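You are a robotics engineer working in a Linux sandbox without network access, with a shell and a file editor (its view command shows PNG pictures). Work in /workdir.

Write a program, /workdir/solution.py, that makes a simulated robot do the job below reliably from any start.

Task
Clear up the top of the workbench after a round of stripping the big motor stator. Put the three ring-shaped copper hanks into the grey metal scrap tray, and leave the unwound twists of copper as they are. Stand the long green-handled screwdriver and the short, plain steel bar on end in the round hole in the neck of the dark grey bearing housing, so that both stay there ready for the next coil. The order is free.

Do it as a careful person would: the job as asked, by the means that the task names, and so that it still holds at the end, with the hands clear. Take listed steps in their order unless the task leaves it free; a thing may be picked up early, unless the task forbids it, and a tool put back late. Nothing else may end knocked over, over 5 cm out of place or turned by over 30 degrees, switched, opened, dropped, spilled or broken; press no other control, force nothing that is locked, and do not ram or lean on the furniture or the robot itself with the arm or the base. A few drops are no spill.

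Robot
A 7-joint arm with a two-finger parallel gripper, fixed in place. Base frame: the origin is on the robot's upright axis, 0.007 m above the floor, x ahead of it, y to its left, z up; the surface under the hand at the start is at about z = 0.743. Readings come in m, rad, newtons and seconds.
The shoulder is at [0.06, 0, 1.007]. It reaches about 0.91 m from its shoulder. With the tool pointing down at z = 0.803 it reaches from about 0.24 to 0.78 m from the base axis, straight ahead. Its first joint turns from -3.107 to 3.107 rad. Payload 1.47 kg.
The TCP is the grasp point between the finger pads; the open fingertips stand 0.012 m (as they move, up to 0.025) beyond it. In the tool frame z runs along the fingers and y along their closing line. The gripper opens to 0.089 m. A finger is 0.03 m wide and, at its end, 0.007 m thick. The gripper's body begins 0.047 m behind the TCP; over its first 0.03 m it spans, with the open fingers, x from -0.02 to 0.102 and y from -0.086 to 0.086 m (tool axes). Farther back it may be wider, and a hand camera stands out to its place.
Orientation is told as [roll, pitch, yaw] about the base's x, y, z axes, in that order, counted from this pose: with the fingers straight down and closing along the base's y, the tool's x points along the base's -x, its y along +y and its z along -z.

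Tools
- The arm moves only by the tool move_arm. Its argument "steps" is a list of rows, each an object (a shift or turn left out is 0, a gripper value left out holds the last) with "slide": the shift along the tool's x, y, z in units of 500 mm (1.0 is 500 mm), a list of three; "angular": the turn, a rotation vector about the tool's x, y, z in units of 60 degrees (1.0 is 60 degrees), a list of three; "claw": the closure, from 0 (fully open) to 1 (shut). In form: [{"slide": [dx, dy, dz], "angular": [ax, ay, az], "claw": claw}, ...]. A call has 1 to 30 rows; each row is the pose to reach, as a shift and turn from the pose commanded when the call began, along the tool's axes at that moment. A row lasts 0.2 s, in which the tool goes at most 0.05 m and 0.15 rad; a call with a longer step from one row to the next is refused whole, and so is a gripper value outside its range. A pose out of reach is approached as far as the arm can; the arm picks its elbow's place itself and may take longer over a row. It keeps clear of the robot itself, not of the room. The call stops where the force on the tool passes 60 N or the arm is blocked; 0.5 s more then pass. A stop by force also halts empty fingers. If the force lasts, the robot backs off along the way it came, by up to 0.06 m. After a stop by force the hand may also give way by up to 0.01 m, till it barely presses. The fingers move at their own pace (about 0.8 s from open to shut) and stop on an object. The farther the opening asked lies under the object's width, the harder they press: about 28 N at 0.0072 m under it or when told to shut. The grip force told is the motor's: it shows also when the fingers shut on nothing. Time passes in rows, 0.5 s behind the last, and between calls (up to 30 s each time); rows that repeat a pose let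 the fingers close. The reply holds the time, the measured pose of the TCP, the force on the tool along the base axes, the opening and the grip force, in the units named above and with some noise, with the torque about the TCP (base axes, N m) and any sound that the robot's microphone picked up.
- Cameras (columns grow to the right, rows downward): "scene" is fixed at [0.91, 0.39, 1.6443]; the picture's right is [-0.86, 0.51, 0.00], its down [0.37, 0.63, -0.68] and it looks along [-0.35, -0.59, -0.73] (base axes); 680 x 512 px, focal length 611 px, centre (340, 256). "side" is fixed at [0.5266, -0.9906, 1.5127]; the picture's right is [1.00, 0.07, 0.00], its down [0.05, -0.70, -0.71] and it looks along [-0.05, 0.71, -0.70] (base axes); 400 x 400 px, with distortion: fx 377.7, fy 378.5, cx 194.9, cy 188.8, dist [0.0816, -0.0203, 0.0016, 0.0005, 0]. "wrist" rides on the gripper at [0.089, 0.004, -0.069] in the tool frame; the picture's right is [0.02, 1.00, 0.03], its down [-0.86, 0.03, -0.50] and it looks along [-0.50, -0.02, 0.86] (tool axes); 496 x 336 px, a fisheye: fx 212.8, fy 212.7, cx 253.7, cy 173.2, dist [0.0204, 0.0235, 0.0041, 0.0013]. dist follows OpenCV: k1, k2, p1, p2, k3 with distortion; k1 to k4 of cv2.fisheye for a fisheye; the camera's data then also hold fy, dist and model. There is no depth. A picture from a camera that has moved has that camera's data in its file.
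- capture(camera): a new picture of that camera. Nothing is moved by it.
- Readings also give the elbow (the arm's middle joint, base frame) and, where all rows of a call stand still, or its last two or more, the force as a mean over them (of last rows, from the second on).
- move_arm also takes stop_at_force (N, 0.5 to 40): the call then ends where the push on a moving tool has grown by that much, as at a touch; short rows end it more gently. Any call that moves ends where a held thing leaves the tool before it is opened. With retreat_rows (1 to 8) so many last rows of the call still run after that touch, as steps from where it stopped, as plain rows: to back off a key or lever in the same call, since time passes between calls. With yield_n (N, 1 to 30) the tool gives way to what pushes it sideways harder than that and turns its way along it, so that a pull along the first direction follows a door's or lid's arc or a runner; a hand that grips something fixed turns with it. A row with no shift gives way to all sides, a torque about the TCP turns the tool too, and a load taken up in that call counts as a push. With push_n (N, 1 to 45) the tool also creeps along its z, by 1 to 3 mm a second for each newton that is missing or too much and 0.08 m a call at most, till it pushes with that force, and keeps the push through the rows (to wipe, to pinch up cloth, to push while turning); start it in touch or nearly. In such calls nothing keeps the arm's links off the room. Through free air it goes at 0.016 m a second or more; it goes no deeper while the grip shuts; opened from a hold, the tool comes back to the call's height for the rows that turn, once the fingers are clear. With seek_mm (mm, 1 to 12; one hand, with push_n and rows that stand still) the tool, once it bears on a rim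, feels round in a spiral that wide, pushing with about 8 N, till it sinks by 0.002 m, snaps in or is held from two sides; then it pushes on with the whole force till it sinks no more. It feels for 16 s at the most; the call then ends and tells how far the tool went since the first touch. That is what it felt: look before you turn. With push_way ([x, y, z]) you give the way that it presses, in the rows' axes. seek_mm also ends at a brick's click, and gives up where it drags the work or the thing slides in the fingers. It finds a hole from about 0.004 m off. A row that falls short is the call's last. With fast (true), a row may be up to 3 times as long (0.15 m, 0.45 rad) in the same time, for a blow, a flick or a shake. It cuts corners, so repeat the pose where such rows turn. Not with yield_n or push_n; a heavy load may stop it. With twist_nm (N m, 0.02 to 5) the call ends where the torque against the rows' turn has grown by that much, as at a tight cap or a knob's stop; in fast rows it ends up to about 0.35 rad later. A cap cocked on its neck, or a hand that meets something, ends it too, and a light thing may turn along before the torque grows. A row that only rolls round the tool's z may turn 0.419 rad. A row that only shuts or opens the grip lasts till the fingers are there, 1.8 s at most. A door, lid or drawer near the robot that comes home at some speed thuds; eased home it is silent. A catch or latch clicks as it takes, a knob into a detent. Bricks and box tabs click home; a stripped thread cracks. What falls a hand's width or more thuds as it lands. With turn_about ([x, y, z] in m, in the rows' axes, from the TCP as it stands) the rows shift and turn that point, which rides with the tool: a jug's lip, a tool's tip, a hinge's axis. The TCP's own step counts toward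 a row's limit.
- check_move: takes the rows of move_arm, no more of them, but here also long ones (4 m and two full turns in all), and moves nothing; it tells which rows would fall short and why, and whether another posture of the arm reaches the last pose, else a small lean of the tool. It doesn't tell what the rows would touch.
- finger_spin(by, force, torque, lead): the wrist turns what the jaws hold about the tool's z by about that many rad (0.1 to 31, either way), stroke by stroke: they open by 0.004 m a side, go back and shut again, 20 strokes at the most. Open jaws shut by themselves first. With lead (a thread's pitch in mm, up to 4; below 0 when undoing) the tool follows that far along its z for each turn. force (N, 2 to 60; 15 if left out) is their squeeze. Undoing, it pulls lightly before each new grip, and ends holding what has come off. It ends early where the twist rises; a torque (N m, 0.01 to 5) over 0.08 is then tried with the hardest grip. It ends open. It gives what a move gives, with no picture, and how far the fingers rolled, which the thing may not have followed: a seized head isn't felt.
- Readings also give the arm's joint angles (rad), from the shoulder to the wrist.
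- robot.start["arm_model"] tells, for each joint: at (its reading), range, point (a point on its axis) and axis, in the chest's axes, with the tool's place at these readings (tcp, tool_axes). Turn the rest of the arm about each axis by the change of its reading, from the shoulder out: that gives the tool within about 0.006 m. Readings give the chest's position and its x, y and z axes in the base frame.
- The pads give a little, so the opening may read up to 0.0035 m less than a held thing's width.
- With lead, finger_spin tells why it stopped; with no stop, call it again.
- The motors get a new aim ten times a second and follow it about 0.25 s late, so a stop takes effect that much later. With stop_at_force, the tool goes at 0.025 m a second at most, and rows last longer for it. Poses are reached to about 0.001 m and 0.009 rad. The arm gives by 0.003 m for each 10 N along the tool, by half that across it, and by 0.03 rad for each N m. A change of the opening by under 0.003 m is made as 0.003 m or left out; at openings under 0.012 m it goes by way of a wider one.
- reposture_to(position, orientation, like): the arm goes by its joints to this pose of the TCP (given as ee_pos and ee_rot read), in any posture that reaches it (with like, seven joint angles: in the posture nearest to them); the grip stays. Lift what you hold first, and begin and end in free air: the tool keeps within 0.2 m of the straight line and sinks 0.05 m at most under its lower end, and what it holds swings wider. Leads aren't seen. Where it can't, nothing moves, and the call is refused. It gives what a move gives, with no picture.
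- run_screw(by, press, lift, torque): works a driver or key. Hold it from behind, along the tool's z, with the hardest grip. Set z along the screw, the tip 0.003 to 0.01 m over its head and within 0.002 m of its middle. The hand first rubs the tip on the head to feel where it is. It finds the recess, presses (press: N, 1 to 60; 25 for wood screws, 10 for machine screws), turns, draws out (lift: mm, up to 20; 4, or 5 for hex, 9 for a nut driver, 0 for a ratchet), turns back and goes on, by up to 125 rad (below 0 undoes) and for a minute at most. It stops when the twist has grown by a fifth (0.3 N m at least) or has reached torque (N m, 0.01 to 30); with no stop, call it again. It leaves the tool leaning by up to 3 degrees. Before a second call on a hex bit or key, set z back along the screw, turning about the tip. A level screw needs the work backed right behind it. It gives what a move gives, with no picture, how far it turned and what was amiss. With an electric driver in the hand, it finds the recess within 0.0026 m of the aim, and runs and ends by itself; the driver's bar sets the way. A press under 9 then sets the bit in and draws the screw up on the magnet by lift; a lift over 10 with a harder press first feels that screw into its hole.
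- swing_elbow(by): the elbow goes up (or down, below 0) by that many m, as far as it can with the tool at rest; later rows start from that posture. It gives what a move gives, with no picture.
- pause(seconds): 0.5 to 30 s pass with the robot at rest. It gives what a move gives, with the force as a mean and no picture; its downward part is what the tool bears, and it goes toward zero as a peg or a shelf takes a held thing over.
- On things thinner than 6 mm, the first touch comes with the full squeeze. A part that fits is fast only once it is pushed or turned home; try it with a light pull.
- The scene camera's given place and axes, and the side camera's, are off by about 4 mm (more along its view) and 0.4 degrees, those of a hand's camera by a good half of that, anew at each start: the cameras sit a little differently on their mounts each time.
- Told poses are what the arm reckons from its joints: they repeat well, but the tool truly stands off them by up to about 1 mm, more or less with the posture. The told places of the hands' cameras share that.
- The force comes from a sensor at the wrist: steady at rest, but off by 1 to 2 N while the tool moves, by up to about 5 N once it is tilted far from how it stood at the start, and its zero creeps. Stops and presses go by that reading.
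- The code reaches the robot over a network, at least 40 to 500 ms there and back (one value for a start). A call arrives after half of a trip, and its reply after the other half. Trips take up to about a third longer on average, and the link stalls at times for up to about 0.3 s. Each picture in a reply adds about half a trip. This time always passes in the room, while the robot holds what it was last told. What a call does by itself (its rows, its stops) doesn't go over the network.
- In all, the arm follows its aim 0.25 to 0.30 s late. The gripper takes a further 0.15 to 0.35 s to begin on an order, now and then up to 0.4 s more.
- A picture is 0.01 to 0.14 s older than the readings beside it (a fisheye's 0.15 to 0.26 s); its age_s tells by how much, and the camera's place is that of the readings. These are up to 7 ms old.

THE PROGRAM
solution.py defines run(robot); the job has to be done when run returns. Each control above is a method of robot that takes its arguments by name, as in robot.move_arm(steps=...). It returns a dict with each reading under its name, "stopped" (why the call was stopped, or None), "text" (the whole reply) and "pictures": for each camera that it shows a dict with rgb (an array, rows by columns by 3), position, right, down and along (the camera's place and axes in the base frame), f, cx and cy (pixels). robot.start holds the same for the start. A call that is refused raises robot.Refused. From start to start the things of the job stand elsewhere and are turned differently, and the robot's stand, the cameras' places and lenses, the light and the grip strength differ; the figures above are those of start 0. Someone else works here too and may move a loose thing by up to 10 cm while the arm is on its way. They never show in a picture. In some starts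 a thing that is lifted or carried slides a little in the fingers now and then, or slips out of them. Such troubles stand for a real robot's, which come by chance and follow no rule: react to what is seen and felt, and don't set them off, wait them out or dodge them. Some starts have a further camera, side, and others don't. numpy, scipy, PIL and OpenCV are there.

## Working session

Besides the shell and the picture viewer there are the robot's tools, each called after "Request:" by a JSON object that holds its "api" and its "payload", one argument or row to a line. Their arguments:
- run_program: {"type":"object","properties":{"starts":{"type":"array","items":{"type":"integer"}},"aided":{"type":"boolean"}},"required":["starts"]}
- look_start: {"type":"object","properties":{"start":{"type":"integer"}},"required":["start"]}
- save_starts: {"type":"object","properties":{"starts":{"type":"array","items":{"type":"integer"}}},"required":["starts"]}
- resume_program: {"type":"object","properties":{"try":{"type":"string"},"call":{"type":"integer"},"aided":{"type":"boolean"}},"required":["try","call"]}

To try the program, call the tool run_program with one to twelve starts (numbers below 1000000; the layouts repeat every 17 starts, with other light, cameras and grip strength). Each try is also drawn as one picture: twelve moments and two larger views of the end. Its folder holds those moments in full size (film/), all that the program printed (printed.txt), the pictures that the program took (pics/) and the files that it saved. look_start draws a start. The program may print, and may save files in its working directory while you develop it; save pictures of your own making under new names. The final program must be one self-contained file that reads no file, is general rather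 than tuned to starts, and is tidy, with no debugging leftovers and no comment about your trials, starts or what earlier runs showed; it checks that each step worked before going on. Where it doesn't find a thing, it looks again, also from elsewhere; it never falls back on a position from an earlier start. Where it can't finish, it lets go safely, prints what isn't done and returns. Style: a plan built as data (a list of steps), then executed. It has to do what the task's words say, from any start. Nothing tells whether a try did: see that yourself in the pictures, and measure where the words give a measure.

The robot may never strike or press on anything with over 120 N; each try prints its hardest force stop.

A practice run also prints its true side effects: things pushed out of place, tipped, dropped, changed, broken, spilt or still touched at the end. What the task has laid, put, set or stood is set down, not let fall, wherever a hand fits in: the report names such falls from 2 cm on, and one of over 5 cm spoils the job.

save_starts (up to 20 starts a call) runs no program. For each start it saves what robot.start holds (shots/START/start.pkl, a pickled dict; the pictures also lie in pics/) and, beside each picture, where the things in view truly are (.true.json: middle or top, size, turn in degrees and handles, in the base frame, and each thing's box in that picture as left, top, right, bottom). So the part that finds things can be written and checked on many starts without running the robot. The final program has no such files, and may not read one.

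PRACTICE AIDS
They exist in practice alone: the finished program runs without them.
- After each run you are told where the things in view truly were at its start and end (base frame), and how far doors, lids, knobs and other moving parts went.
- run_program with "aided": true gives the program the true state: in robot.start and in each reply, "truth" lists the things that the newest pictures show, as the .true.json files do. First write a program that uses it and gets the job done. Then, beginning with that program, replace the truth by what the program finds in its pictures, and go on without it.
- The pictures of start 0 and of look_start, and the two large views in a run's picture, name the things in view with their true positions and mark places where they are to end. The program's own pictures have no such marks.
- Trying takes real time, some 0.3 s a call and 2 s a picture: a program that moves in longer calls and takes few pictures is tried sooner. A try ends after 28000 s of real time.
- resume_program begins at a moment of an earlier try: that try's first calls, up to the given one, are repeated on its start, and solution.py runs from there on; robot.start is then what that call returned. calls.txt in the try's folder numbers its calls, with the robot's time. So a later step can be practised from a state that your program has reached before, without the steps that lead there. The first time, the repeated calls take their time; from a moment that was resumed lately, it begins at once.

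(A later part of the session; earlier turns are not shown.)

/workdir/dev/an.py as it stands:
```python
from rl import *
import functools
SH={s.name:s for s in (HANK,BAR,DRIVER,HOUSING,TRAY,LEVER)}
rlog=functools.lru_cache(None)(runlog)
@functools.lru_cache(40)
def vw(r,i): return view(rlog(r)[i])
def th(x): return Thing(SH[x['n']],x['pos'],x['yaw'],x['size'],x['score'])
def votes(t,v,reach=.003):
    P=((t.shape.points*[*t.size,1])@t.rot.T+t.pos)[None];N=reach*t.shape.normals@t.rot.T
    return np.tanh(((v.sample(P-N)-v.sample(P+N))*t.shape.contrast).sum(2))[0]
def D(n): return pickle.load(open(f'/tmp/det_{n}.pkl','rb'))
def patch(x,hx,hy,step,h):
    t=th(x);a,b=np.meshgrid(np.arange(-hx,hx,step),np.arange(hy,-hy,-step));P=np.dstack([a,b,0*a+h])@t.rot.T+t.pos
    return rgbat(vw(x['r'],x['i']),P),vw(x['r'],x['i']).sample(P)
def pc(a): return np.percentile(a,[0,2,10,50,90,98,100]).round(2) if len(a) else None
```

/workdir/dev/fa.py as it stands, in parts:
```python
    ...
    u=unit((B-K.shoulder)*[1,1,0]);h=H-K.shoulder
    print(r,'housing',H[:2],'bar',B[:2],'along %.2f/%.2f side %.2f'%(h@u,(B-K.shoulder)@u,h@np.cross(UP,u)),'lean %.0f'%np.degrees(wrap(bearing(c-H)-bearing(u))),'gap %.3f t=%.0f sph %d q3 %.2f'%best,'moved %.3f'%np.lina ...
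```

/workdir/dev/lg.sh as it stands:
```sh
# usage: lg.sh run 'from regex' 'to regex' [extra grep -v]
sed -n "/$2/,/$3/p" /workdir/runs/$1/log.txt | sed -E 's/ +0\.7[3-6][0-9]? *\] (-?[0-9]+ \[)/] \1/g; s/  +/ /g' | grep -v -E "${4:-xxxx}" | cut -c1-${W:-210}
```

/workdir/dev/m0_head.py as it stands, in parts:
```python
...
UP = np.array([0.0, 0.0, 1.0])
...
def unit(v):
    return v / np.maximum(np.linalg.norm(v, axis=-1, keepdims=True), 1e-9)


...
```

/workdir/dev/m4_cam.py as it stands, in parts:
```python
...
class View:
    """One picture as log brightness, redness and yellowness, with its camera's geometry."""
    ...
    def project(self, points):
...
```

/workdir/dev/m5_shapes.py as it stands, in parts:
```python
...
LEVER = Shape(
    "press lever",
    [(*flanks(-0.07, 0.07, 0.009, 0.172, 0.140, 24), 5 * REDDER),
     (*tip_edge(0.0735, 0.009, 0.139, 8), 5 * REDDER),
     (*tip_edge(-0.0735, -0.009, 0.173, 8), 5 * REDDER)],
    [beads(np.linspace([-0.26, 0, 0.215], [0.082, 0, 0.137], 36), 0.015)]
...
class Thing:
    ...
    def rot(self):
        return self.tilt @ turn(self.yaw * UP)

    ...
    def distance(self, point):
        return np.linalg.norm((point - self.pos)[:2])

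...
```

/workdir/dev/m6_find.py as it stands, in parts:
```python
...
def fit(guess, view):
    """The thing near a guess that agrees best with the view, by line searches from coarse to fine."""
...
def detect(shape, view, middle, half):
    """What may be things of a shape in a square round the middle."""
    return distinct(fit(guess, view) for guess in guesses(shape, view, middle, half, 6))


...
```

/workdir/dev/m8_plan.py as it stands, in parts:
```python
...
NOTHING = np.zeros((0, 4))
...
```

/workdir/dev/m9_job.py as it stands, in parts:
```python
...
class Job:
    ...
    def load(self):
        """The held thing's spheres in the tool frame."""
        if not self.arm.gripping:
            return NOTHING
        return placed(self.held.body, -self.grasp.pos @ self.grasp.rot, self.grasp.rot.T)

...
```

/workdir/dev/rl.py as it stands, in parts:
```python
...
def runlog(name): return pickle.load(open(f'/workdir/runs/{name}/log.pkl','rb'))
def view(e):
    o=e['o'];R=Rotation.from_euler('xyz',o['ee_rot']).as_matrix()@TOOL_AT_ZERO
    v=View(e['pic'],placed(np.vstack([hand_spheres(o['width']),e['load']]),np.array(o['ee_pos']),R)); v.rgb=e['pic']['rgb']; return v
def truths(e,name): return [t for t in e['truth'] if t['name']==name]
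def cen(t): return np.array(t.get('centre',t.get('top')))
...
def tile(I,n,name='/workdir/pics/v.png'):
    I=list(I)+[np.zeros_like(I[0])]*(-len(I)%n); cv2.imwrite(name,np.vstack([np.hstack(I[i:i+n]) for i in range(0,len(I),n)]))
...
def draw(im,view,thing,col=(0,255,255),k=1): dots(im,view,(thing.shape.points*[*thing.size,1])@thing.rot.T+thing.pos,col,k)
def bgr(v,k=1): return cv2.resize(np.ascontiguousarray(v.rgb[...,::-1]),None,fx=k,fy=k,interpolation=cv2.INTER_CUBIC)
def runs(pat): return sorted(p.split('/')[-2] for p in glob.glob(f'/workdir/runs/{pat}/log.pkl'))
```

Request:
{"api": "run_program", "payload": {
  "starts": [205,210,213,214,215,216,217,218,219,220],
  "aided": true
}}

```text
start 205: the program ran to its end; ended at 423 s after 177 calls; force stops 0; side effects: none; picture: runs/032_start205/film.png
truly, at the start (base frame, m): tied copper hank middle [0.584, 0.31, 0.753], turned 12.0 degrees; copper scrap tray top [0.64, 0.548, 0.746], turned -90.0 degrees; tied copper hank middle [0.547, 0.183, 0.753], turned -97.0 degrees; tied copper hank middle [0.689, 0.083, 0.753], turned -87.0 degrees; flat screwdriver middle [0.723, -0.029, 0.755], turned 63.0 degrees; steel bar middle [0.729, 0.193, 0.749], turned -12.0 degrees
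truly, at the end (base frame, m): tied copper hank middle [0.584, 0.594, 0.757], turned 89.0 degrees; copper scrap tray top [0.64, 0.548, 0.746], turned -90.0 degrees; tied copper hank middle [0.588, 0.46, 0.757], turned -122.0 degrees; tied copper hank middle [0.691, 0.461, 0.757], turned -125.0 degrees; flat screwdriver middle [0.593, -0.077, 0.894], turned 86.0 degrees; steel bar middle [0.609, -0.024, 0.849], turned 35.0 degrees; bearing housing middle [0.595, -0.029, 0.779], turned -88.0 degrees; pulled copper coil middle [0.772, 0.301, 0.752]; half drawn copper coil middle [0.879, 0.137, 0.779]; press lever middle [0.58, -0.271, 0.922], turned to -0.0 degrees (shut 0.0, open 100.0); 21 mm shim ring middle [0.763, -0.125, 0.745], turned -59.0 degrees; rubber sealing ring middle [0.701, -0.187, 0.745], turned -90.0 degrees; burnt copper coil middle [0.959, 0.383, 0.966]; bolt and nut middle [0.633, -0.229, 0.762], turned 34.0 degrees
truly, parts that move: press lever turns from 0 (shut) to 100 (open) degrees: -0 at the start, -0 to -0 on the way, -0 at the end; press ram slides from 0 (shut) to 38 (open) mm: -0 at the start, -0 to -0 on the way, -0 at the end
All done.
t=423 pics=33 cpu=19 top=0.7435

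start 210: the program ran to its end; ended at 412 s after 197 calls; force stops 0; side effects: none; picture: runs/032_start210/film.png
truly, at the start (base frame, m): tied copper hank middle [0.198, 0.637, 0.769], turned -144.0 degrees; copper scrap tray top [0.036, 0.822, 0.76], turned -42.0 degrees; tied copper hank middle [0.288, 0.499, 0.769], turned -49.0 degrees; tied copper hank middle [0.403, 0.555, 0.769], turned -33.0 degrees; flat screwdriver middle [0.526, 0.49, 0.769], turned 115.0 degrees; bearing housing bore top [0.434, 0.397, 0.773], turned -53.0 degrees; steel bar middle [0.36, 0.651, 0.763], turned 36.0 degrees; press lever middle [0.605, 0.229, 0.937], turned to -0.0 degrees (shut 0.0, open 100.0); bearing housing middle [0.434, 0.397, 0.794], turned -53.0 degrees; rubber sealing ring middle [0.623, 0.375, 0.759], turned -42.0 degrees; bolt and nut middle [0.641, 0.318, 0.765], turned -64.0 degrees; bolt and nut middle [0.627, 0.264, 0.765], turned -79.0 degrees; press ram middle [0.665, 0.15, 0.859], slid to -0.0 (shut 0.0, open 0.038); bolt and nut middle [0.673, 0.335, 0.766], turned -59.0 degrees; hex nut middle [0.659, 0.458, 0.762], turned -31.0 degrees; 21 mm shim ring middle [0.655, 0.48, 0.759], turned 15.0 degrees
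truly, at the end (base frame, m): tied copper hank middle [-0.018, 0.818, 0.772], turned -171.0 degrees; copper scrap tray top [0.036, 0.822, 0.76], turned -42.0 degrees; tied copper hank middle [0.065, 0.725, 0.772], turned 172.0 degrees; tied copper hank middle [0.131, 0.814, 0.772], turned -42.0 degrees; flat screwdriver middle [0.471, 0.369, 0.909], turned 143.0 degrees; bearing housing bore top [0.434, 0.397, 0.773], turned -53.0 degrees; steel bar middle [0.421, 0.389, 0.864], turned 139.0 degrees; bearing housing middle [0.434, 0.397, 0.794], turned -53.0 degrees; half drawn copper coil middle [0.501, 0.724, 0.793]; pulled copper coil middle [0.309, 0.754, 0.766]; press lever middle [0.605, 0.229, 0.937], turned to -0.0 degrees (shut 0.0, open 100.0); rubber sealing ring middle [0.623, 0.375, 0.759], turned -42.0 degrees; 21 mm shim ring middle [0.655, 0.48, 0.759], turned 15.0 degrees; hex nut middle [0.659, 0.458, 0.762], turned -31.0 degrees; burnt copper coil middle [0.373, 0.948, 0.98]; motor stator middle [0.468, 0.934, 0.966], turned -13.0 degrees
truly, parts that move: press lever turns from 0 (shut) to 100 (open) degrees: -0 at the start, -0 to -0 on the way, -0 at the end; press ram slides from 0 (shut) to 38 (open) mm: -0 at the start, -0 to -0 on the way, -0 at the end
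1 of 3 hanks in the tray: it has left the fingers
All done.
t=412 pics=37 cpu=21 top=0.7586

start 213: the program ran to its end; ended at 457 s after 199 calls; force stops 0; side effects: none; picture: runs/032_start213/film.png
truly, at the start (base frame, m): tied copper hank middle [0.553, 0.242, 0.768], turned -175.0 degrees; copper scrap tray top [0.561, 0.492, 0.759], turned -93.0 degrees; tied copper hank middle [0.518, 0.086, 0.768], turned -106.0 degrees; tied copper hank middle [0.628, 0.041, 0.768], turned -90.0 degrees; flat screwdriver middle [0.655, -0.098, 0.768], turned 66.0 degrees; steel bar middle [0.671, 0.132, 0.762], turned -15.0 degrees; bearing housing middle [0.526, -0.083, 0.793], turned -80.0 degrees; press lever middle [0.503, -0.326, 0.936], turned to -0.0 degrees (shut 0.0, open 100.0)
truly, at the end (base frame, m): tied copper hank middle [0.499, 0.569, 0.771], turned 119.0 degrees; copper scrap tray top [0.561, 0.492, 0.759], turned -93.0 degrees; tied copper hank middle [0.6, 0.45, 0.771], turned -32.0 degrees; tied copper hank middle [0.489, 0.409, 0.771], turned 87.0 degrees; flat screwdriver middle [0.507, -0.128, 0.908], turned 69.0 degrees; steel bar middle [0.539, -0.076, 0.863], turned 28.0 degrees; bearing housing middle [0.526, -0.083, 0.793], turned -80.0 degrees; half drawn copper coil middle [0.818, 0.07, 0.792]; pulled copper coil middle [0.718, 0.238, 0.765]; press lever middle [0.503, -0.326, 0.936], turned to -0.0 degrees (shut 0.0, open 100.0); 21 mm shim ring middle [0.688, -0.215, 0.758], turned -112.0 degrees; rubber sealing ring middle [0.628, -0.246, 0.759], turned -93.0 degrees; bolt and nut middle [0.557, -0.286, 0.775], turned 61.0 degrees; burnt copper coil middle [0.908, 0.312, 0.979]; bolt and nut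 middle [0.595, -0.296, 0.776], turned 34.0 degrees; motor stator middle [0.958, 0.23, 0.965], turned -63.0 degrees
truly, parts that move: press lever turns from 0 (shut) to 100 (open) degrees: -0 at the start, -0 to -0 on the way, -0 at the end; press ram slides from 0 (shut) to 38 (open) mm: -0 at the start, -0 to -0 on the way, -0 at the end
1 of 3 hanks in the tray: the fingers didn't close on the hank
All done.
t=457 pics=39 cpu=21 top=0.7572

start 214: the program ran to its end; ended at 365 s after 187 calls; force stops 0; side effects: none; picture: runs/032_start214/film.png
truly, at the start (base frame, m): tied copper hank middle [0.712, 0.296, 0.756], turned 14.0 degrees; copper scrap tray top [0.689, 0.541, 0.748], turned -91.0 degrees; tied copper hank middle [0.68, 0.159, 0.756], turned -78.0 degrees; tied copper hank middle [0.783, 0.083, 0.756], turned -77.0 degrees; flat screwdriver middle [0.813, -0.048, 0.757], turned 67.0 degrees; steel bar middle [0.824, 0.184, 0.751], turned -13.0 degrees
truly, at the end (base frame, m): tied copper hank middle [0.616, 0.569, 0.759], turned 87.0 degrees; copper scrap tray top [0.689, 0.541, 0.748], turned -91.0 degrees; tied copper hank middle [0.665, 0.439, 0.759], turned -119.0 degrees; tied copper hank middle [0.76, 0.472, 0.759], turned -90.0 degrees; flat screwdriver middle [0.676, -0.088, 0.896], turned 94.0 degrees; steel bar middle [0.66, -0.04, 0.851], turned -7.0 degrees; bearing housing middle [0.675, -0.04, 0.781], turned -91.0 degrees; pulled copper coil middle [0.868, 0.29, 0.754]; half drawn copper coil middle [0.972, 0.126, 0.781]; press lever middle [0.668, -0.279, 0.924], turned to -0.0 degrees (shut 0.0, open 100.0); rubber sealing ring middle [0.79, -0.196, 0.747], turned -91.0 degrees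; bolt and nut middle [0.721, -0.238, 0.763], turned 60.0 degrees; 21 mm shim ring middle [0.888, -0.166, 0.747], turned -48.0 degrees
truly, parts that move: press lever turns from 0 (shut) to 100 (open) degrees: -0 at the start, -0 to -0 on the way, -0 at the end; press ram slides from 0 (shut) to 38 (open) mm: -0 at the start, -0 to -0 on the way, -0 at the end
All done.
t=365 pics=33 cpu=18 top=0.7465

start 215: the program ran to its end; ended at 402 s after 181 calls; force stops 0; side effects: none; picture: runs/032_start215/film.png
truly, at the start (base frame, m): tied copper hank middle [0.704, 0.267, 0.754], turned -18.0 degrees; copper scrap tray top [0.704, 0.5, 0.745], turned -93.0 degrees; tied copper hank middle [0.665, 0.129, 0.754], turned -83.0 degrees; tied copper hank middle [0.779, 0.046, 0.754], turned -91.0 degrees; flat screwdriver middle [0.812, -0.082, 0.754], turned 61.0 degrees; bearing housing bore top [0.685, -0.077, 0.758], turned -78.0 degrees; steel bar middle [0.828, 0.14, 0.748], turned -15.0 degrees
truly, at the end (base frame, m): tied copper hank middle [0.643, 0.53, 0.757], turned -65.0 degrees; copper scrap tray top [0.704, 0.5, 0.745], turned -93.0 degrees; tied copper hank middle [0.647, 0.416, 0.757], turned -158.0 degrees; tied copper hank middle [0.767, 0.418, 0.757], turned -125.0 degrees; flat screwdriver middle [0.682, -0.124, 0.894], turned 86.0 degrees; steel bar middle [0.698, -0.073, 0.849], turned -13.0 degrees; bearing housing middle [0.685, -0.077, 0.779], turned -78.0 degrees; pulled copper coil middle [0.875, 0.245, 0.751]; half drawn copper coil middle [0.975, 0.077, 0.778]; press lever middle [0.659, -0.318, 0.922], turned to -0.0 degrees (shut 0.0, open 100.0); rubber sealing ring middle [0.784, -0.239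, 0.745], turned -93.0 degrees; bolt and nut middle [0.719, -0.268, 0.751], turned -117.0 degrees; 21 mm shim ring middle [0.854, -0.206, 0.744], turned -87.0 degrees
truly, parts that move: press lever turns from 0 (shut) to 100 (open) degrees: -0 at the start, -0 to -0 on the way, -0 at the end; press ram slides from 0 (shut) to 38 (open) mm: -0 at the start, -0 to -0 on the way, -0 at the end
All done.
t=402 pics=33 cpu=20 top=0.7433

start 216: the program ran to its end; ended at 386 s after 183 calls; force stops 0; side effects: none; picture: runs/032_start216/film.png
truly, at the start (base frame, m): tied copper hank middle [0.612, -0.331, 0.768], turned -52.0 degrees; copper scrap tray top [0.808, -0.148, 0.758], turned -141.0 degrees; tied copper hank middle [0.471, -0.367, 0.768], turned -146.0 degrees; tied copper hank middle [0.512, -0.491, 0.768], turned -127.0 degrees; flat screwdriver middle [0.439, -0.602, 0.768], turned 17.0 degrees; bearing housing bore top [0.346, -0.502, 0.771], turned -137.0 degrees; steel bar middle [0.609, -0.468, 0.761], turned -63.0 degrees
truly, at the end (base frame, m): tied copper hank middle [0.833, -0.06, 0.771], turned 14.0 degrees; copper scrap tray top [0.808, -0.148, 0.758], turned -141.0 degrees; tied copper hank middle [0.718, -0.156, 0.771], turned 7.0 degrees; tied copper hank middle [0.775, -0.247, 0.771], turned -170.0 degrees; flat screwdriver middle [0.306, -0.528, 0.907], turned 32.0 degrees; bearing housing bore top [0.346, -0.502, 0.771], turned -137.0 degrees; steel bar middle [0.339, -0.489, 0.862], turned 159.0 degrees; bearing housing middle [0.346, -0.502, 0.792], turned -137.0 degrees; pulled copper coil middle [0.719, -0.434, 0.764]; half drawn copper coil middle [0.659, -0.619, 0.791]; press lever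 middle [0.153, -0.642, 0.935], turned to -0.0 degrees (shut 0.0, open 100.0); rubber sealing ring middle [0.295, -0.684, 0.758], turned -141.0 degrees
truly, parts that move: press lever turns from 0 (shut) to 100 (open) degrees: -0 at the start, -0 to -0 on the way, -0 at the end; press ram slides from 0 (shut) to 38 (open) mm: -0 at the start, -0 to -0 on the way, -0 at the end
the bench felt: the hank isn't where it was
All done.
t=386 pics=35 cpu=19 top=0.7562

start 217: the program ran to its end; ended at 362 s after 183 calls; force stops 0; side effects: none; picture: runs/032_start217/film.png
truly, at the start (base frame, m): tied copper hank middle [0.577, -0.277, 0.752], turned -62.0 degrees; copper scrap tray top [0.8, -0.132, 0.744], turned -140.0 degrees; tied copper hank middle [0.465, -0.346, 0.752], turned -147.0 degrees; tied copper hank middle [0.487, -0.464, 0.752], turned -137.0 degrees; flat screwdriver middle [0.414, -0.569, 0.753], turned 14.0 degrees; bearing housing bore top [0.341, -0.46, 0.757], turned -132.0 degrees; steel bar middle [0.588, -0.43, 0.747], turned -62.0 degrees; copper scrap tray middle [0.8, -0.132, 0.769], turned -140.0 degrees
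truly, at the end (base frame, m): tied copper hank middle [0.829, -0.05, 0.755], turned -15.0 degrees; copper scrap tray top [0.8, -0.132, 0.744], turned -140.0 degrees; tied copper hank middle [0.799, -0.204, 0.755], turned -167.0 degrees; tied copper hank middle [0.706, -0.142, 0.755], turned -112.0 degrees; flat screwdriver middle [0.297, -0.479, 0.893], turned 25.0 degrees; steel bar middle [0.354, -0.467, 0.847], turned 36.0 degrees; bearing housing middle [0.341, -0.46, 0.777], turned -132.0 degrees; half drawn copper coil middle [0.642, -0.58, 0.777]; pulled copper coil middle [0.697, -0.393, 0.75]; press lever middle [0.137, -0.617, 0.92], turned to -0.0 degrees (shut 0.0, open 100.0); 21 mm shim ring middle [0.373, -0.676, 0.743], turned -161.0 degrees; rubber sealing ring middle [0.28, -0.655, 0.743], turned -140.0 degrees; burnt copper coil middle [0.881, -0.482, 0.964]; bolt and nut middle [0.203, -0.63, 0.758], turned 43.0 degrees; motor stator middle [0.854, -0.575, 0.95], turned -111.0 degrees; burnt copper coil middle [0.821, -0.649, 0.938]
truly, parts that move: press lever turns from 0 (shut) to 100 (open) degrees: -0 at the start, -0 to -0 on the way, -0 at the end; press ram slides from 0 (shut) to 38 (open) mm: -0 at the start, -0 to -0 on the way, -0 at the end
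All done.
t=362 pics=35 cpu=20 top=0.7418

start 218: the program ran to its end; ended at 389 s after 187 calls; force stops 0; side effects: none; picture: runs/032_start218/film.png
truly, at the start (base frame, m): tied copper hank middle [0.152, 0.596, 0.768], turned 43.0 degrees; copper scrap tray top [-0.02, 0.776, 0.76], turned -41.0 degrees; tied copper hank middle [0.226, 0.482, 0.768], turned -28.0 degrees; tied copper hank middle [0.356, 0.522, 0.768], turned -47.0 degrees; flat screwdriver middle [0.477, 0.468, 0.769], turned 114.0 degrees; bearing housing bore top [0.379, 0.372, 0.772], turned -32.0 degrees; steel bar middle [0.309, 0.614, 0.762], turned 37.0 degrees; press lever middle [0.565, 0.199, 0.936], turned to -0.0 degrees (shut 0.0, open 100.0); press ram middle [0.628, 0.123, 0.859], slid to -0.0 (shut 0.0, open 0.038); bearing housing middle [0.379, 0.372, 0.793], turned -32.0 degrees; bolt and nut middle [0.583, 0.237, 0.774], turned 131.0 degrees; bolt and nut middle [0.599, 0.29, 0.776], turned 112.0 degrees
truly, at the end (base frame, m): tied copper hank middle [-0.1, 0.779, 0.771], turned 141.0 degrees; copper scrap tray top [-0.02, 0.776, 0.76], turned -41.0 degrees; tied copper hank middle [0.035, 0.684, 0.771], turned 177.0 degrees; tied copper hank middle [0.009, 0.808, 0.771], turned 114.0 degrees; flat screwdriver middle [0.41, 0.337, 0.909], turned 131.0 degrees; steel bar middle [0.382, 0.386, 0.863], turned 86.0 degrees; bearing housing middle [0.379, 0.372, 0.793], turned -32.0 degrees; half drawn copper coil middle [0.448, 0.692, 0.793]; pulled copper coil middle [0.255, 0.716, 0.766]; 21 mm shim ring middle [0.564, 0.414, 0.759], turned -35.0 degrees; burnt copper coil middle [0.314, 0.912, 0.98]; press lever middle [0.565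, 0.199, 0.936], turned to -0.0 degrees (shut 0.0, open 100.0); burnt copper coil middle [0.442, 0.896, 1.003]; motor stator middle [0.409, 0.9, 0.966], turned -11.0 degrees; rubber sealing ring middle [0.58, 0.346, 0.759], turned -41.0 degrees; burnt copper coil middle [0.488, 0.879, 0.954]
truly, parts that move: press lever turns from 0 (shut) to 100 (open) degrees: -0 at the start, -0 to -0 on the way, -0 at the end; press ram slides from 0 (shut) to 38 (open) mm: -0 at the start, -0 to -0 on the way, -0 at the end
All done.
t=389 pics=33 cpu=19 top=0.7567

start 219: the program ran to its end; ended at 398 s after 212 calls; force stops 0; side effects: none; picture: runs/032_start219/film.png
truly, at the start (base frame, m): tied copper hank middle [0.67, 0.275, 0.752], turned 13.0 degrees; copper scrap tray top [0.71, 0.529, 0.744], turned -94.0 degrees; tied copper hank middle [0.643, 0.125, 0.752], turned -82.0 degrees; tied copper hank middle [0.768, 0.087, 0.752], turned -97.0 degrees; flat screwdriver middle [0.789, -0.055, 0.753], turned 59.0 degrees; bearing housing bore top [0.655, -0.044, 0.757], turned -77.0 degrees; steel bar middle [0.81, 0.166, 0.747], turned -16.0 degrees; press lever middle [0.63, -0.287, 0.921], turned to -0.0 degrees (shut 0.0, open 100.0); bearing housing middle [0.655, -0.044, 0.778], turned -77.0 degrees
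truly, at the end (base frame, m): tied copper hank middle [0.646, 0.55, 0.755], turned 57.0 degrees; copper scrap tray top [0.71, 0.529, 0.744], turned -94.0 degrees; tied copper hank middle [0.641, 0.422, 0.755], turned -123.0 degrees; tied copper hank middle [0.767, 0.416, 0.755], turned -126.0 degrees; flat screwdriver middle [0.664, -0.092, 0.893], turned 99.0 degrees; bearing housing bore top [0.655, -0.044, 0.757], turned -77.0 degrees; steel bar middle [0.684, -0.045, 0.838], turned 171.0 degrees; bearing housing middle [0.655, -0.044, 0.778], turned -77.0 degrees; pulled copper coil middle [0.86, 0.271, 0.75]; half drawn copper coil middle [0.955, 0.1, 0.777]
truly, parts that move: press lever turns from 0 (shut) to 100 (open) degrees: -0 at the start, -0 to -0 on the way, -0 at the end; press ram slides from 0 (shut) to 38 (open) mm: -0 at the start, -0 to -0 on the way, -0 at the end
the bench felt: the bench wasn't felt where it should be
1 of 3 hanks in the tray: it has left the fingers
All done.
t=398 pics=40 cpu=21 top=0.7415

start 220: the program ran to its end; ended at 739 s after 308 calls; force stops 0; side effects: press lever was changed; picture: runs/032_start220/film.png
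truly, at the start (base frame, m): tied copper hank middle [0.588, -0.149, 0.761], turned -41.0 degrees; copper scrap tray top [0.771, 0.012, 0.753], turned -131.0 degrees; tied copper hank middle [0.469, -0.252, 0.761], turned -125.0 degrees; tied copper hank middle [0.521, -0.356, 0.761], turned -130.0 degrees; flat screwdriver middle [0.461, -0.481, 0.762], turned 25.0 degrees; bearing housing bore top [0.358, -0.398, 0.766], turned -118.0 degrees; steel bar middle [0.606, -0.315, 0.756], turned -53.0 degrees; copper scrap tray middle [0.771, 0.012, 0.779], turned -131.0 degrees
truly, at the end (base frame, m): tied copper hank middle [0.789, 0.103, 0.764], turned -10.0 degrees; copper scrap tray top [0.771, 0.012, 0.753], turned -131.0 degrees; tied copper hank middle [0.804, -0.021, 0.764], turned -40.0 degrees; tied copper hank middle [0.674, -0.034, 0.764], turned -41.0 degrees; flat screwdriver middle [0.315, -0.421, 0.902], turned 29.0 degrees; bearing housing bore top [0.358, -0.398, 0.766], turned -118.0 degrees; steel bar middle [0.37, -0.408, 0.857], turned -140.0 degrees; bearing housing middle [0.358, -0.398, 0.787], turned -118.0 degrees; pulled copper coil middle [0.709, -0.262, 0.759]; half drawn copper coil middle [0.682, -0.455, 0.786]; press lever middle [0.172, -0.578, 1.05], turned to 43.8 degrees (shut 0.0, open 100.0); 21 mm shim ring middle [0.408, -0.561, 0.752], turned -104.0 degrees
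truly, parts that move: press lever turns from 0 (shut) to 100 (open) degrees: -0 at the start, -0 to 44.3 on the way, 43.8 at the end; press ram slides from 0 (shut) to 38 (open) mm: -0 at the start, -0 to 17 on the way, 16.8 at the end
the press lever found: the press lever wasn't found
the press lever found: the press lever wasn't found
the screwdriver standing in the housing: the bore wasn't felt
the screwdriver standing in the housing: the bore wasn't felt
the screwdriver standing in the housing: the fingers didn't close on the screwdriver
All done.
t=739 pics=45 cpu=23 top=0.7511
```

```bash
cd /workdir/dev; W=250 sh lg.sh 032_start220 'STEP the press' 'END' 'xxx' | head -36; grep -h 'confirm .<press' ../runs/03[12]*/log.txt | grep -v None | sed -E 's/.*-> <press lever//' | awk '{printf "%s ", $NF}'
```

```text
 32.1 3.6 ==== STEP the press lever found
 32.1 3.9 sightings [press lever . [ 0.526 -0.249 0.751] 0.5000] -> []
 32.1 4.3 sightings [press lever . [ 0.526 -0.249 0.751] 0.5000] -> []
 32.1 4.5 sightings [press lever . [ 0.526 -0.249 0.751] 0.5000] -> []
 32.1 4.8 sightings [press lever . [ 0.526 -0.249 0.751] 0.5000] -> []
 35.1 4.9 PICTURE 4 scene
 36.4 4.9 PICTURE 5 side
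 36.4 5.2 sightings [press lever . [ 0.526 -0.249 0.751] 0.5000] -> []
 36.4 5.6 sightings [press lever . [ 0.526 -0.249 0.751] 0.5000] -> []
 39.2 5.6 travel [ 0.469 -0.3 1.049] z [ 0.107 0.222 -0.969] q [-0.745 0.147 0.001 1.632 0.24 1.44 -1.59 ] dq 0.09
 40.3 5.6 PICTURE 6 wrist
 40.3 5.9 sightings [press lever . [ 0.526 -0.249 0.751] 0.5000] -> []
 43.2 6.0 travel [ 0.336 -0.489 1.049] z [ 0.188 0.146 -0.971] q [-1.157 0.338 0.001 1.375 0.233 1.49 -1.546] dq 0.29
 44.3 6.0 PICTURE 7 wrist
 44.3 6.3 sightings [press lever . [ 0.526 -0.249 0.751] 0.5000] -> []
 48.1 6.4 travel [ 0.582 -0.144 1.029] z [ 0.106 0.392 -0.914] q [-0.444 0.256 0.002 1.578 0.417 1.403 -1.794] dq 0.07
 49.2 6.4 PICTURE 8 wrist
 49.2 6.7 sightings [press lever . [ 0.526 -0.249 0.751] 0.5000] -> []
 49.2 7.1 sightings [press lever . [ 0.526 -0.249 0.751] 0.5000] -> []
 49.2 7.4 sightings [press lever . [ 0.526 -0.249 0.751] 0.5000] -> []
 49.2 7.8 sightings [press lever . [ 0.526 -0.249 0.751] 0.5000] -> []
 49.2 8.1 sightings [press lever . [ 0.526 -0.249 0.751] 0.5000] -> []
 52.1 8.1 PICTURE 9 scene
 53.3 8.1 PICTURE 10 side
 53.3 8.5 sightings [press lever . [ 0.526 -0.249 0.751] 0.5000] -> []
 53.3 8.8 sightings [press lever . [ 0.526 -0.249 0.751] 0.5000] -> []
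 56.4 8.9 travel [ 0.469 -0.3 1.049] z [ 0.107 0.222 -0.969] q [-0.745 0.147 0.001 1.632 0.24 1.44 -1.59 ] dq 0.11
 57.5 8.9 PICTURE 11 wrist
 57.5 9.2 sightings [press lever . [ 0.526 -0.249 0.751] 0.5000] -> []
 60.5 9.3 travel [ 0.336 -0.489 1.049] z [ 0.188 0.146 -0.971] q [-1.157 0.338 0.001 1.375 0.233 1.49 -1.546] dq 0.31
 61.6 9.3 PICTURE 12 wrist
 61.6 9.6 sightings [press lever . [ 0.526 -0.249 0.751] 0.5000] -> []
 65.5 9.6 travel [ 0.582 -0.144 1.029] z [ 0.106 0.392 -0.914] q [-0.444 0.256 0.002 1.578 0.417 1.403 -1.794] dq 0.05
 66.6 9.6 PICTURE 13 wrist
 66.6 10.0 sightings [press lever . [ 0.526 -0.249 0.751] 0.5000] -> []
 66.6 10.0 ==== END False
0.85> 0.94> 0.94> 0.93> 0.93> 0.96> 0.80> 0.92> 0.96> 0.94> 0.93> 0.90> 0.90> 0.93> 0.94> 0.93> 0.90> 0.94> 
```

```bash
cd /workdir/dev; cat > /tmp/a.py <<'E'
import sys; sys.path.insert(0,'/workdir/dev')
from an import *
I=[];r='032_start220'
T=[truths(e,'press lever')[0] for e in rlog(r) if truths(e,'press lever')][0];print(T)
for i in (4,5,6,7):
    e=rlog(r)[i];v=view(e);c=cen(T);c[2]=e['top']
    D=detect(LEVER,v,c,.2);print(i,[(d.pos[:2],round(np.degrees(d.yaw)),round(d.score,2)) for d in D[:3]])
    im=bgr(v,1)
    if D: draw(im,v,D[0])
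    im[np.isnan(v.image[...,0])]//=2
    I.append(cv2.resize(im,(620,420)))
tile(I,2)
E
python /tmp/a.py
```

```text
{'name': 'press lever', 'centre': [0.189, -0.569, 0.93], 'handles': [[0.282, -0.528, 0.907]], 'moves': 'turns', 'axis': [0.48, -0.88, 0.0], 'pivot': [0.058, -0.661, 0.966], 'now': -0.0, 'shut_open': [0.0, 100.0]}
4 [(array([ 0.244, -0.56 ]), 221, np.float64(0.63)), (array([ 0.277, -0.539]), 23, np.float64(0.55)), (array([-0.018, -0.405]), 34, np.float64(0.47))]
5 [(array([ 0.277, -0.535]), 184, np.float64(0.58)), (array([ 0.264, -0.378]), 131, np.float64(0.44)), (array([ 0.382, -0.59 ]), 32, np.float64(0.35))]
6 []
7 [(array([ 0.357, -0.495]), 205, np.float64(0.52)), (array([ 0.39 , -0.659]), 234, np.float64(0.4)), (array([ 0.295, -0.522]), 203, np.float64(0.4))]
```

View /workdir/pics/v.png

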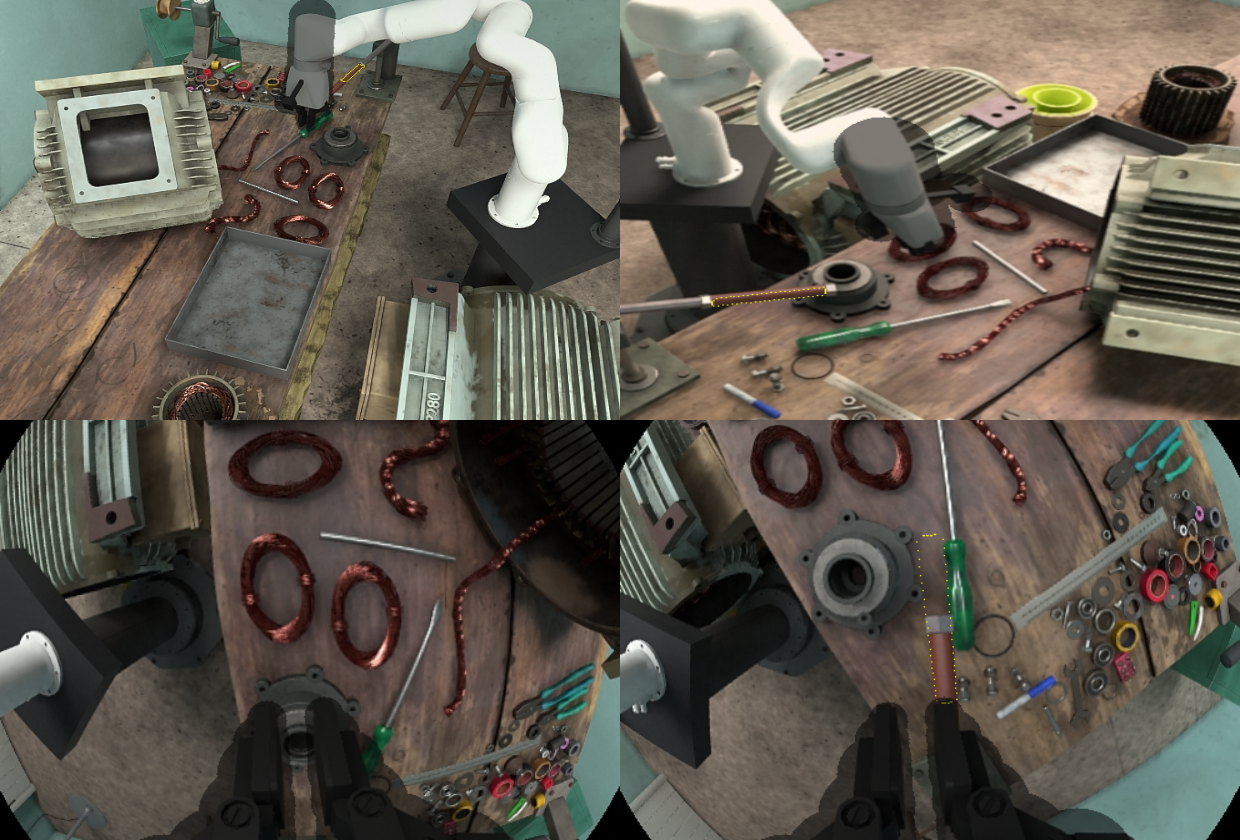

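```bash
cd /workdir/dev; ls ../shots/100 ../shots/100/pics; cat > /tmp/a.py <<'E'
import sys; sys.path.insert(0,'/workdir/dev')
from an import *
for r in runs('03[12]*'):
    L=runlog(r);T=[truths(e,'press lever')[0] for e in L if truths(e,'press lever')][0];h=np.array(T['handles'][0]);top=T['pivot'][2]-0.215
    H=[cen(t) for t in truths(L[0],'tied copper hank')];m=np.mean(H,0);m[2]=top
    o=[]
    for f in sorted(glob.glob(f'/workdir/runs/{r}/pics/000_s*[e].json')):
        if 'true' in f: continue
        j=json.load(open(f));j['rgb']=cv2.imread(f[:-4]+'png')[...,::-1];v=View(j,NOTHING)
        F=[fit(replace(l,yaw=l.yaw+np.pi*(l.rot[:,0]@(m-l.pos)<0)),v) for l in detect(LEVER,v,m,.5)]
        o.append('%.2f/%.2f'%(max([l.score for l in F if l.distance(h)<.07]+[0]),max([l.score for l in F if l.distance(h)>.1]+[0])))
    u=unit((m-[.06,0,0])*[1,1,0]);n=sum(e['step']=='the press lever found' for e in L)
    print(r,o,'pics',n,'out %.2f side %.2f'%((h-m)@u,(h-m)@np.cross(UP,u)))
E
python /tmp/a.py
```

```text
../shots/100:
pics
start.pkl

../shots/100/pics:
000_scene.json
000_scene.png
000_scene.true.json
000_side.json
000_side.png
000_side.true.json
000_wrist.json
000_wrist.png
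000_wrist.true.json
031_start204 ['0.74/0.50', '0.73/0.53'] pics 3 out -0.07 side -0.36
031_start205 ['0.75/0.60', '0.74/0.33'] pics 3 out -0.11 side -0.36
031_start206 ['0.76/0.67', '0.00/0.73'] pics 3 out -0.07 side -0.35
031_start207 ['0.64/0.69', '0.67/0.55'] pics 3 out -0.13 side -0.34
031_start208 ['0.76/0.61', '0.70/0.55'] pics 3 out -0.14 side -0.34
031_start209 ['0.81/0.61', '0.83/0.00'] pics 3 out -0.15 side -0.32
031_start210 ['0.73/0.58', '0.62/0.62'] pics 3 out -0.12 side -0.34
031_start211 ['0.61/0.54', '0.00/0.39'] pics 3 out -0.27 side -0.26
031_start212 ['0.64/0.53', '0.79/0.29'] pics 3 out -0.10 side -0.36
032_start205 ['0.75/0.60', '0.74/0.33'] pics 3 out -0.11 side -0.36
032_start210 ['0.73/0.58', '0.62/0.62'] pics 3 out -0.12 side -0.34
032_start213 ['0.67/0.31', '0.25/0.51'] pics 5 out -0.10 side -0.34
032_start214 ['0.68/0.16', '0.67/0.50'] pics 3 out -0.11 side -0.35
032_start215 ['0.77/0.44', '0.72/0.54'] pics 3 out -0.09 side -0.37
032_start216 ['0.86/0.42', '0.71/0.50'] pics 3 out -0.07 side -0.35
032_start217 ['0.77/0.55', '0.74/0.36'] pics 3 out -0.07 side -0.35
032_start218 ['0.00/0.81', '0.63/0.58'] pics 4 out -0.14 side -0.34
032_start219 ['0.79/0.45', '0.77/0.62'] pics 3 out -0.10 side -0.35
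032_start220 ['0.72/0.57', '0.58/0.50'] pics 10 out -0.08 side -0.36
```

```bash
cd /workdir/dev; cat > /tmp/a.py <<'E'
import sys; sys.path.insert(0,'/workdir/dev')
from an import *
out=[];I=[]
for r in runs('032*')+runs('031_start20[46789]')+runs('031_start21[12]'):
    L=runlog(r);T=[truths(e,'press lever')[0] for e in L if truths(e,'press lever')][0];h=np.array(T['handles'][0]);top=T['pivot'][2]-0.215
    for i,e in enumerate(L):
        if e['cam']!='wrist' or e['pic']['position'][2]<top+.33 or 'standing' in e['step']: continue
        v=view(e);m=v.position*[1,1,0]+top*UP
        for l in detect(LEVER,v,m,.2):
            if l.distance(h)>.1 and l.score>.55:
                im=bgr(v);draw(im,v,l);out.append((round(l.score,2),r,i,cv2.getRectSubPix(im,(220,220),tuple(v.project(l.pos+.155*UP)))))
out.sort(key=lambda o:-o[0]);print(len(out),[float(o[0]) for o in out[:12]]);tile([o[3] for o in out[:12]],6)
E
python /tmp/a.py
```

```text
19 [0.74, 0.67, 0.64, 0.64, 0.63, 0.61, 0.59, 0.58, 0.58, 0.58, 0.57, 0.57]
```

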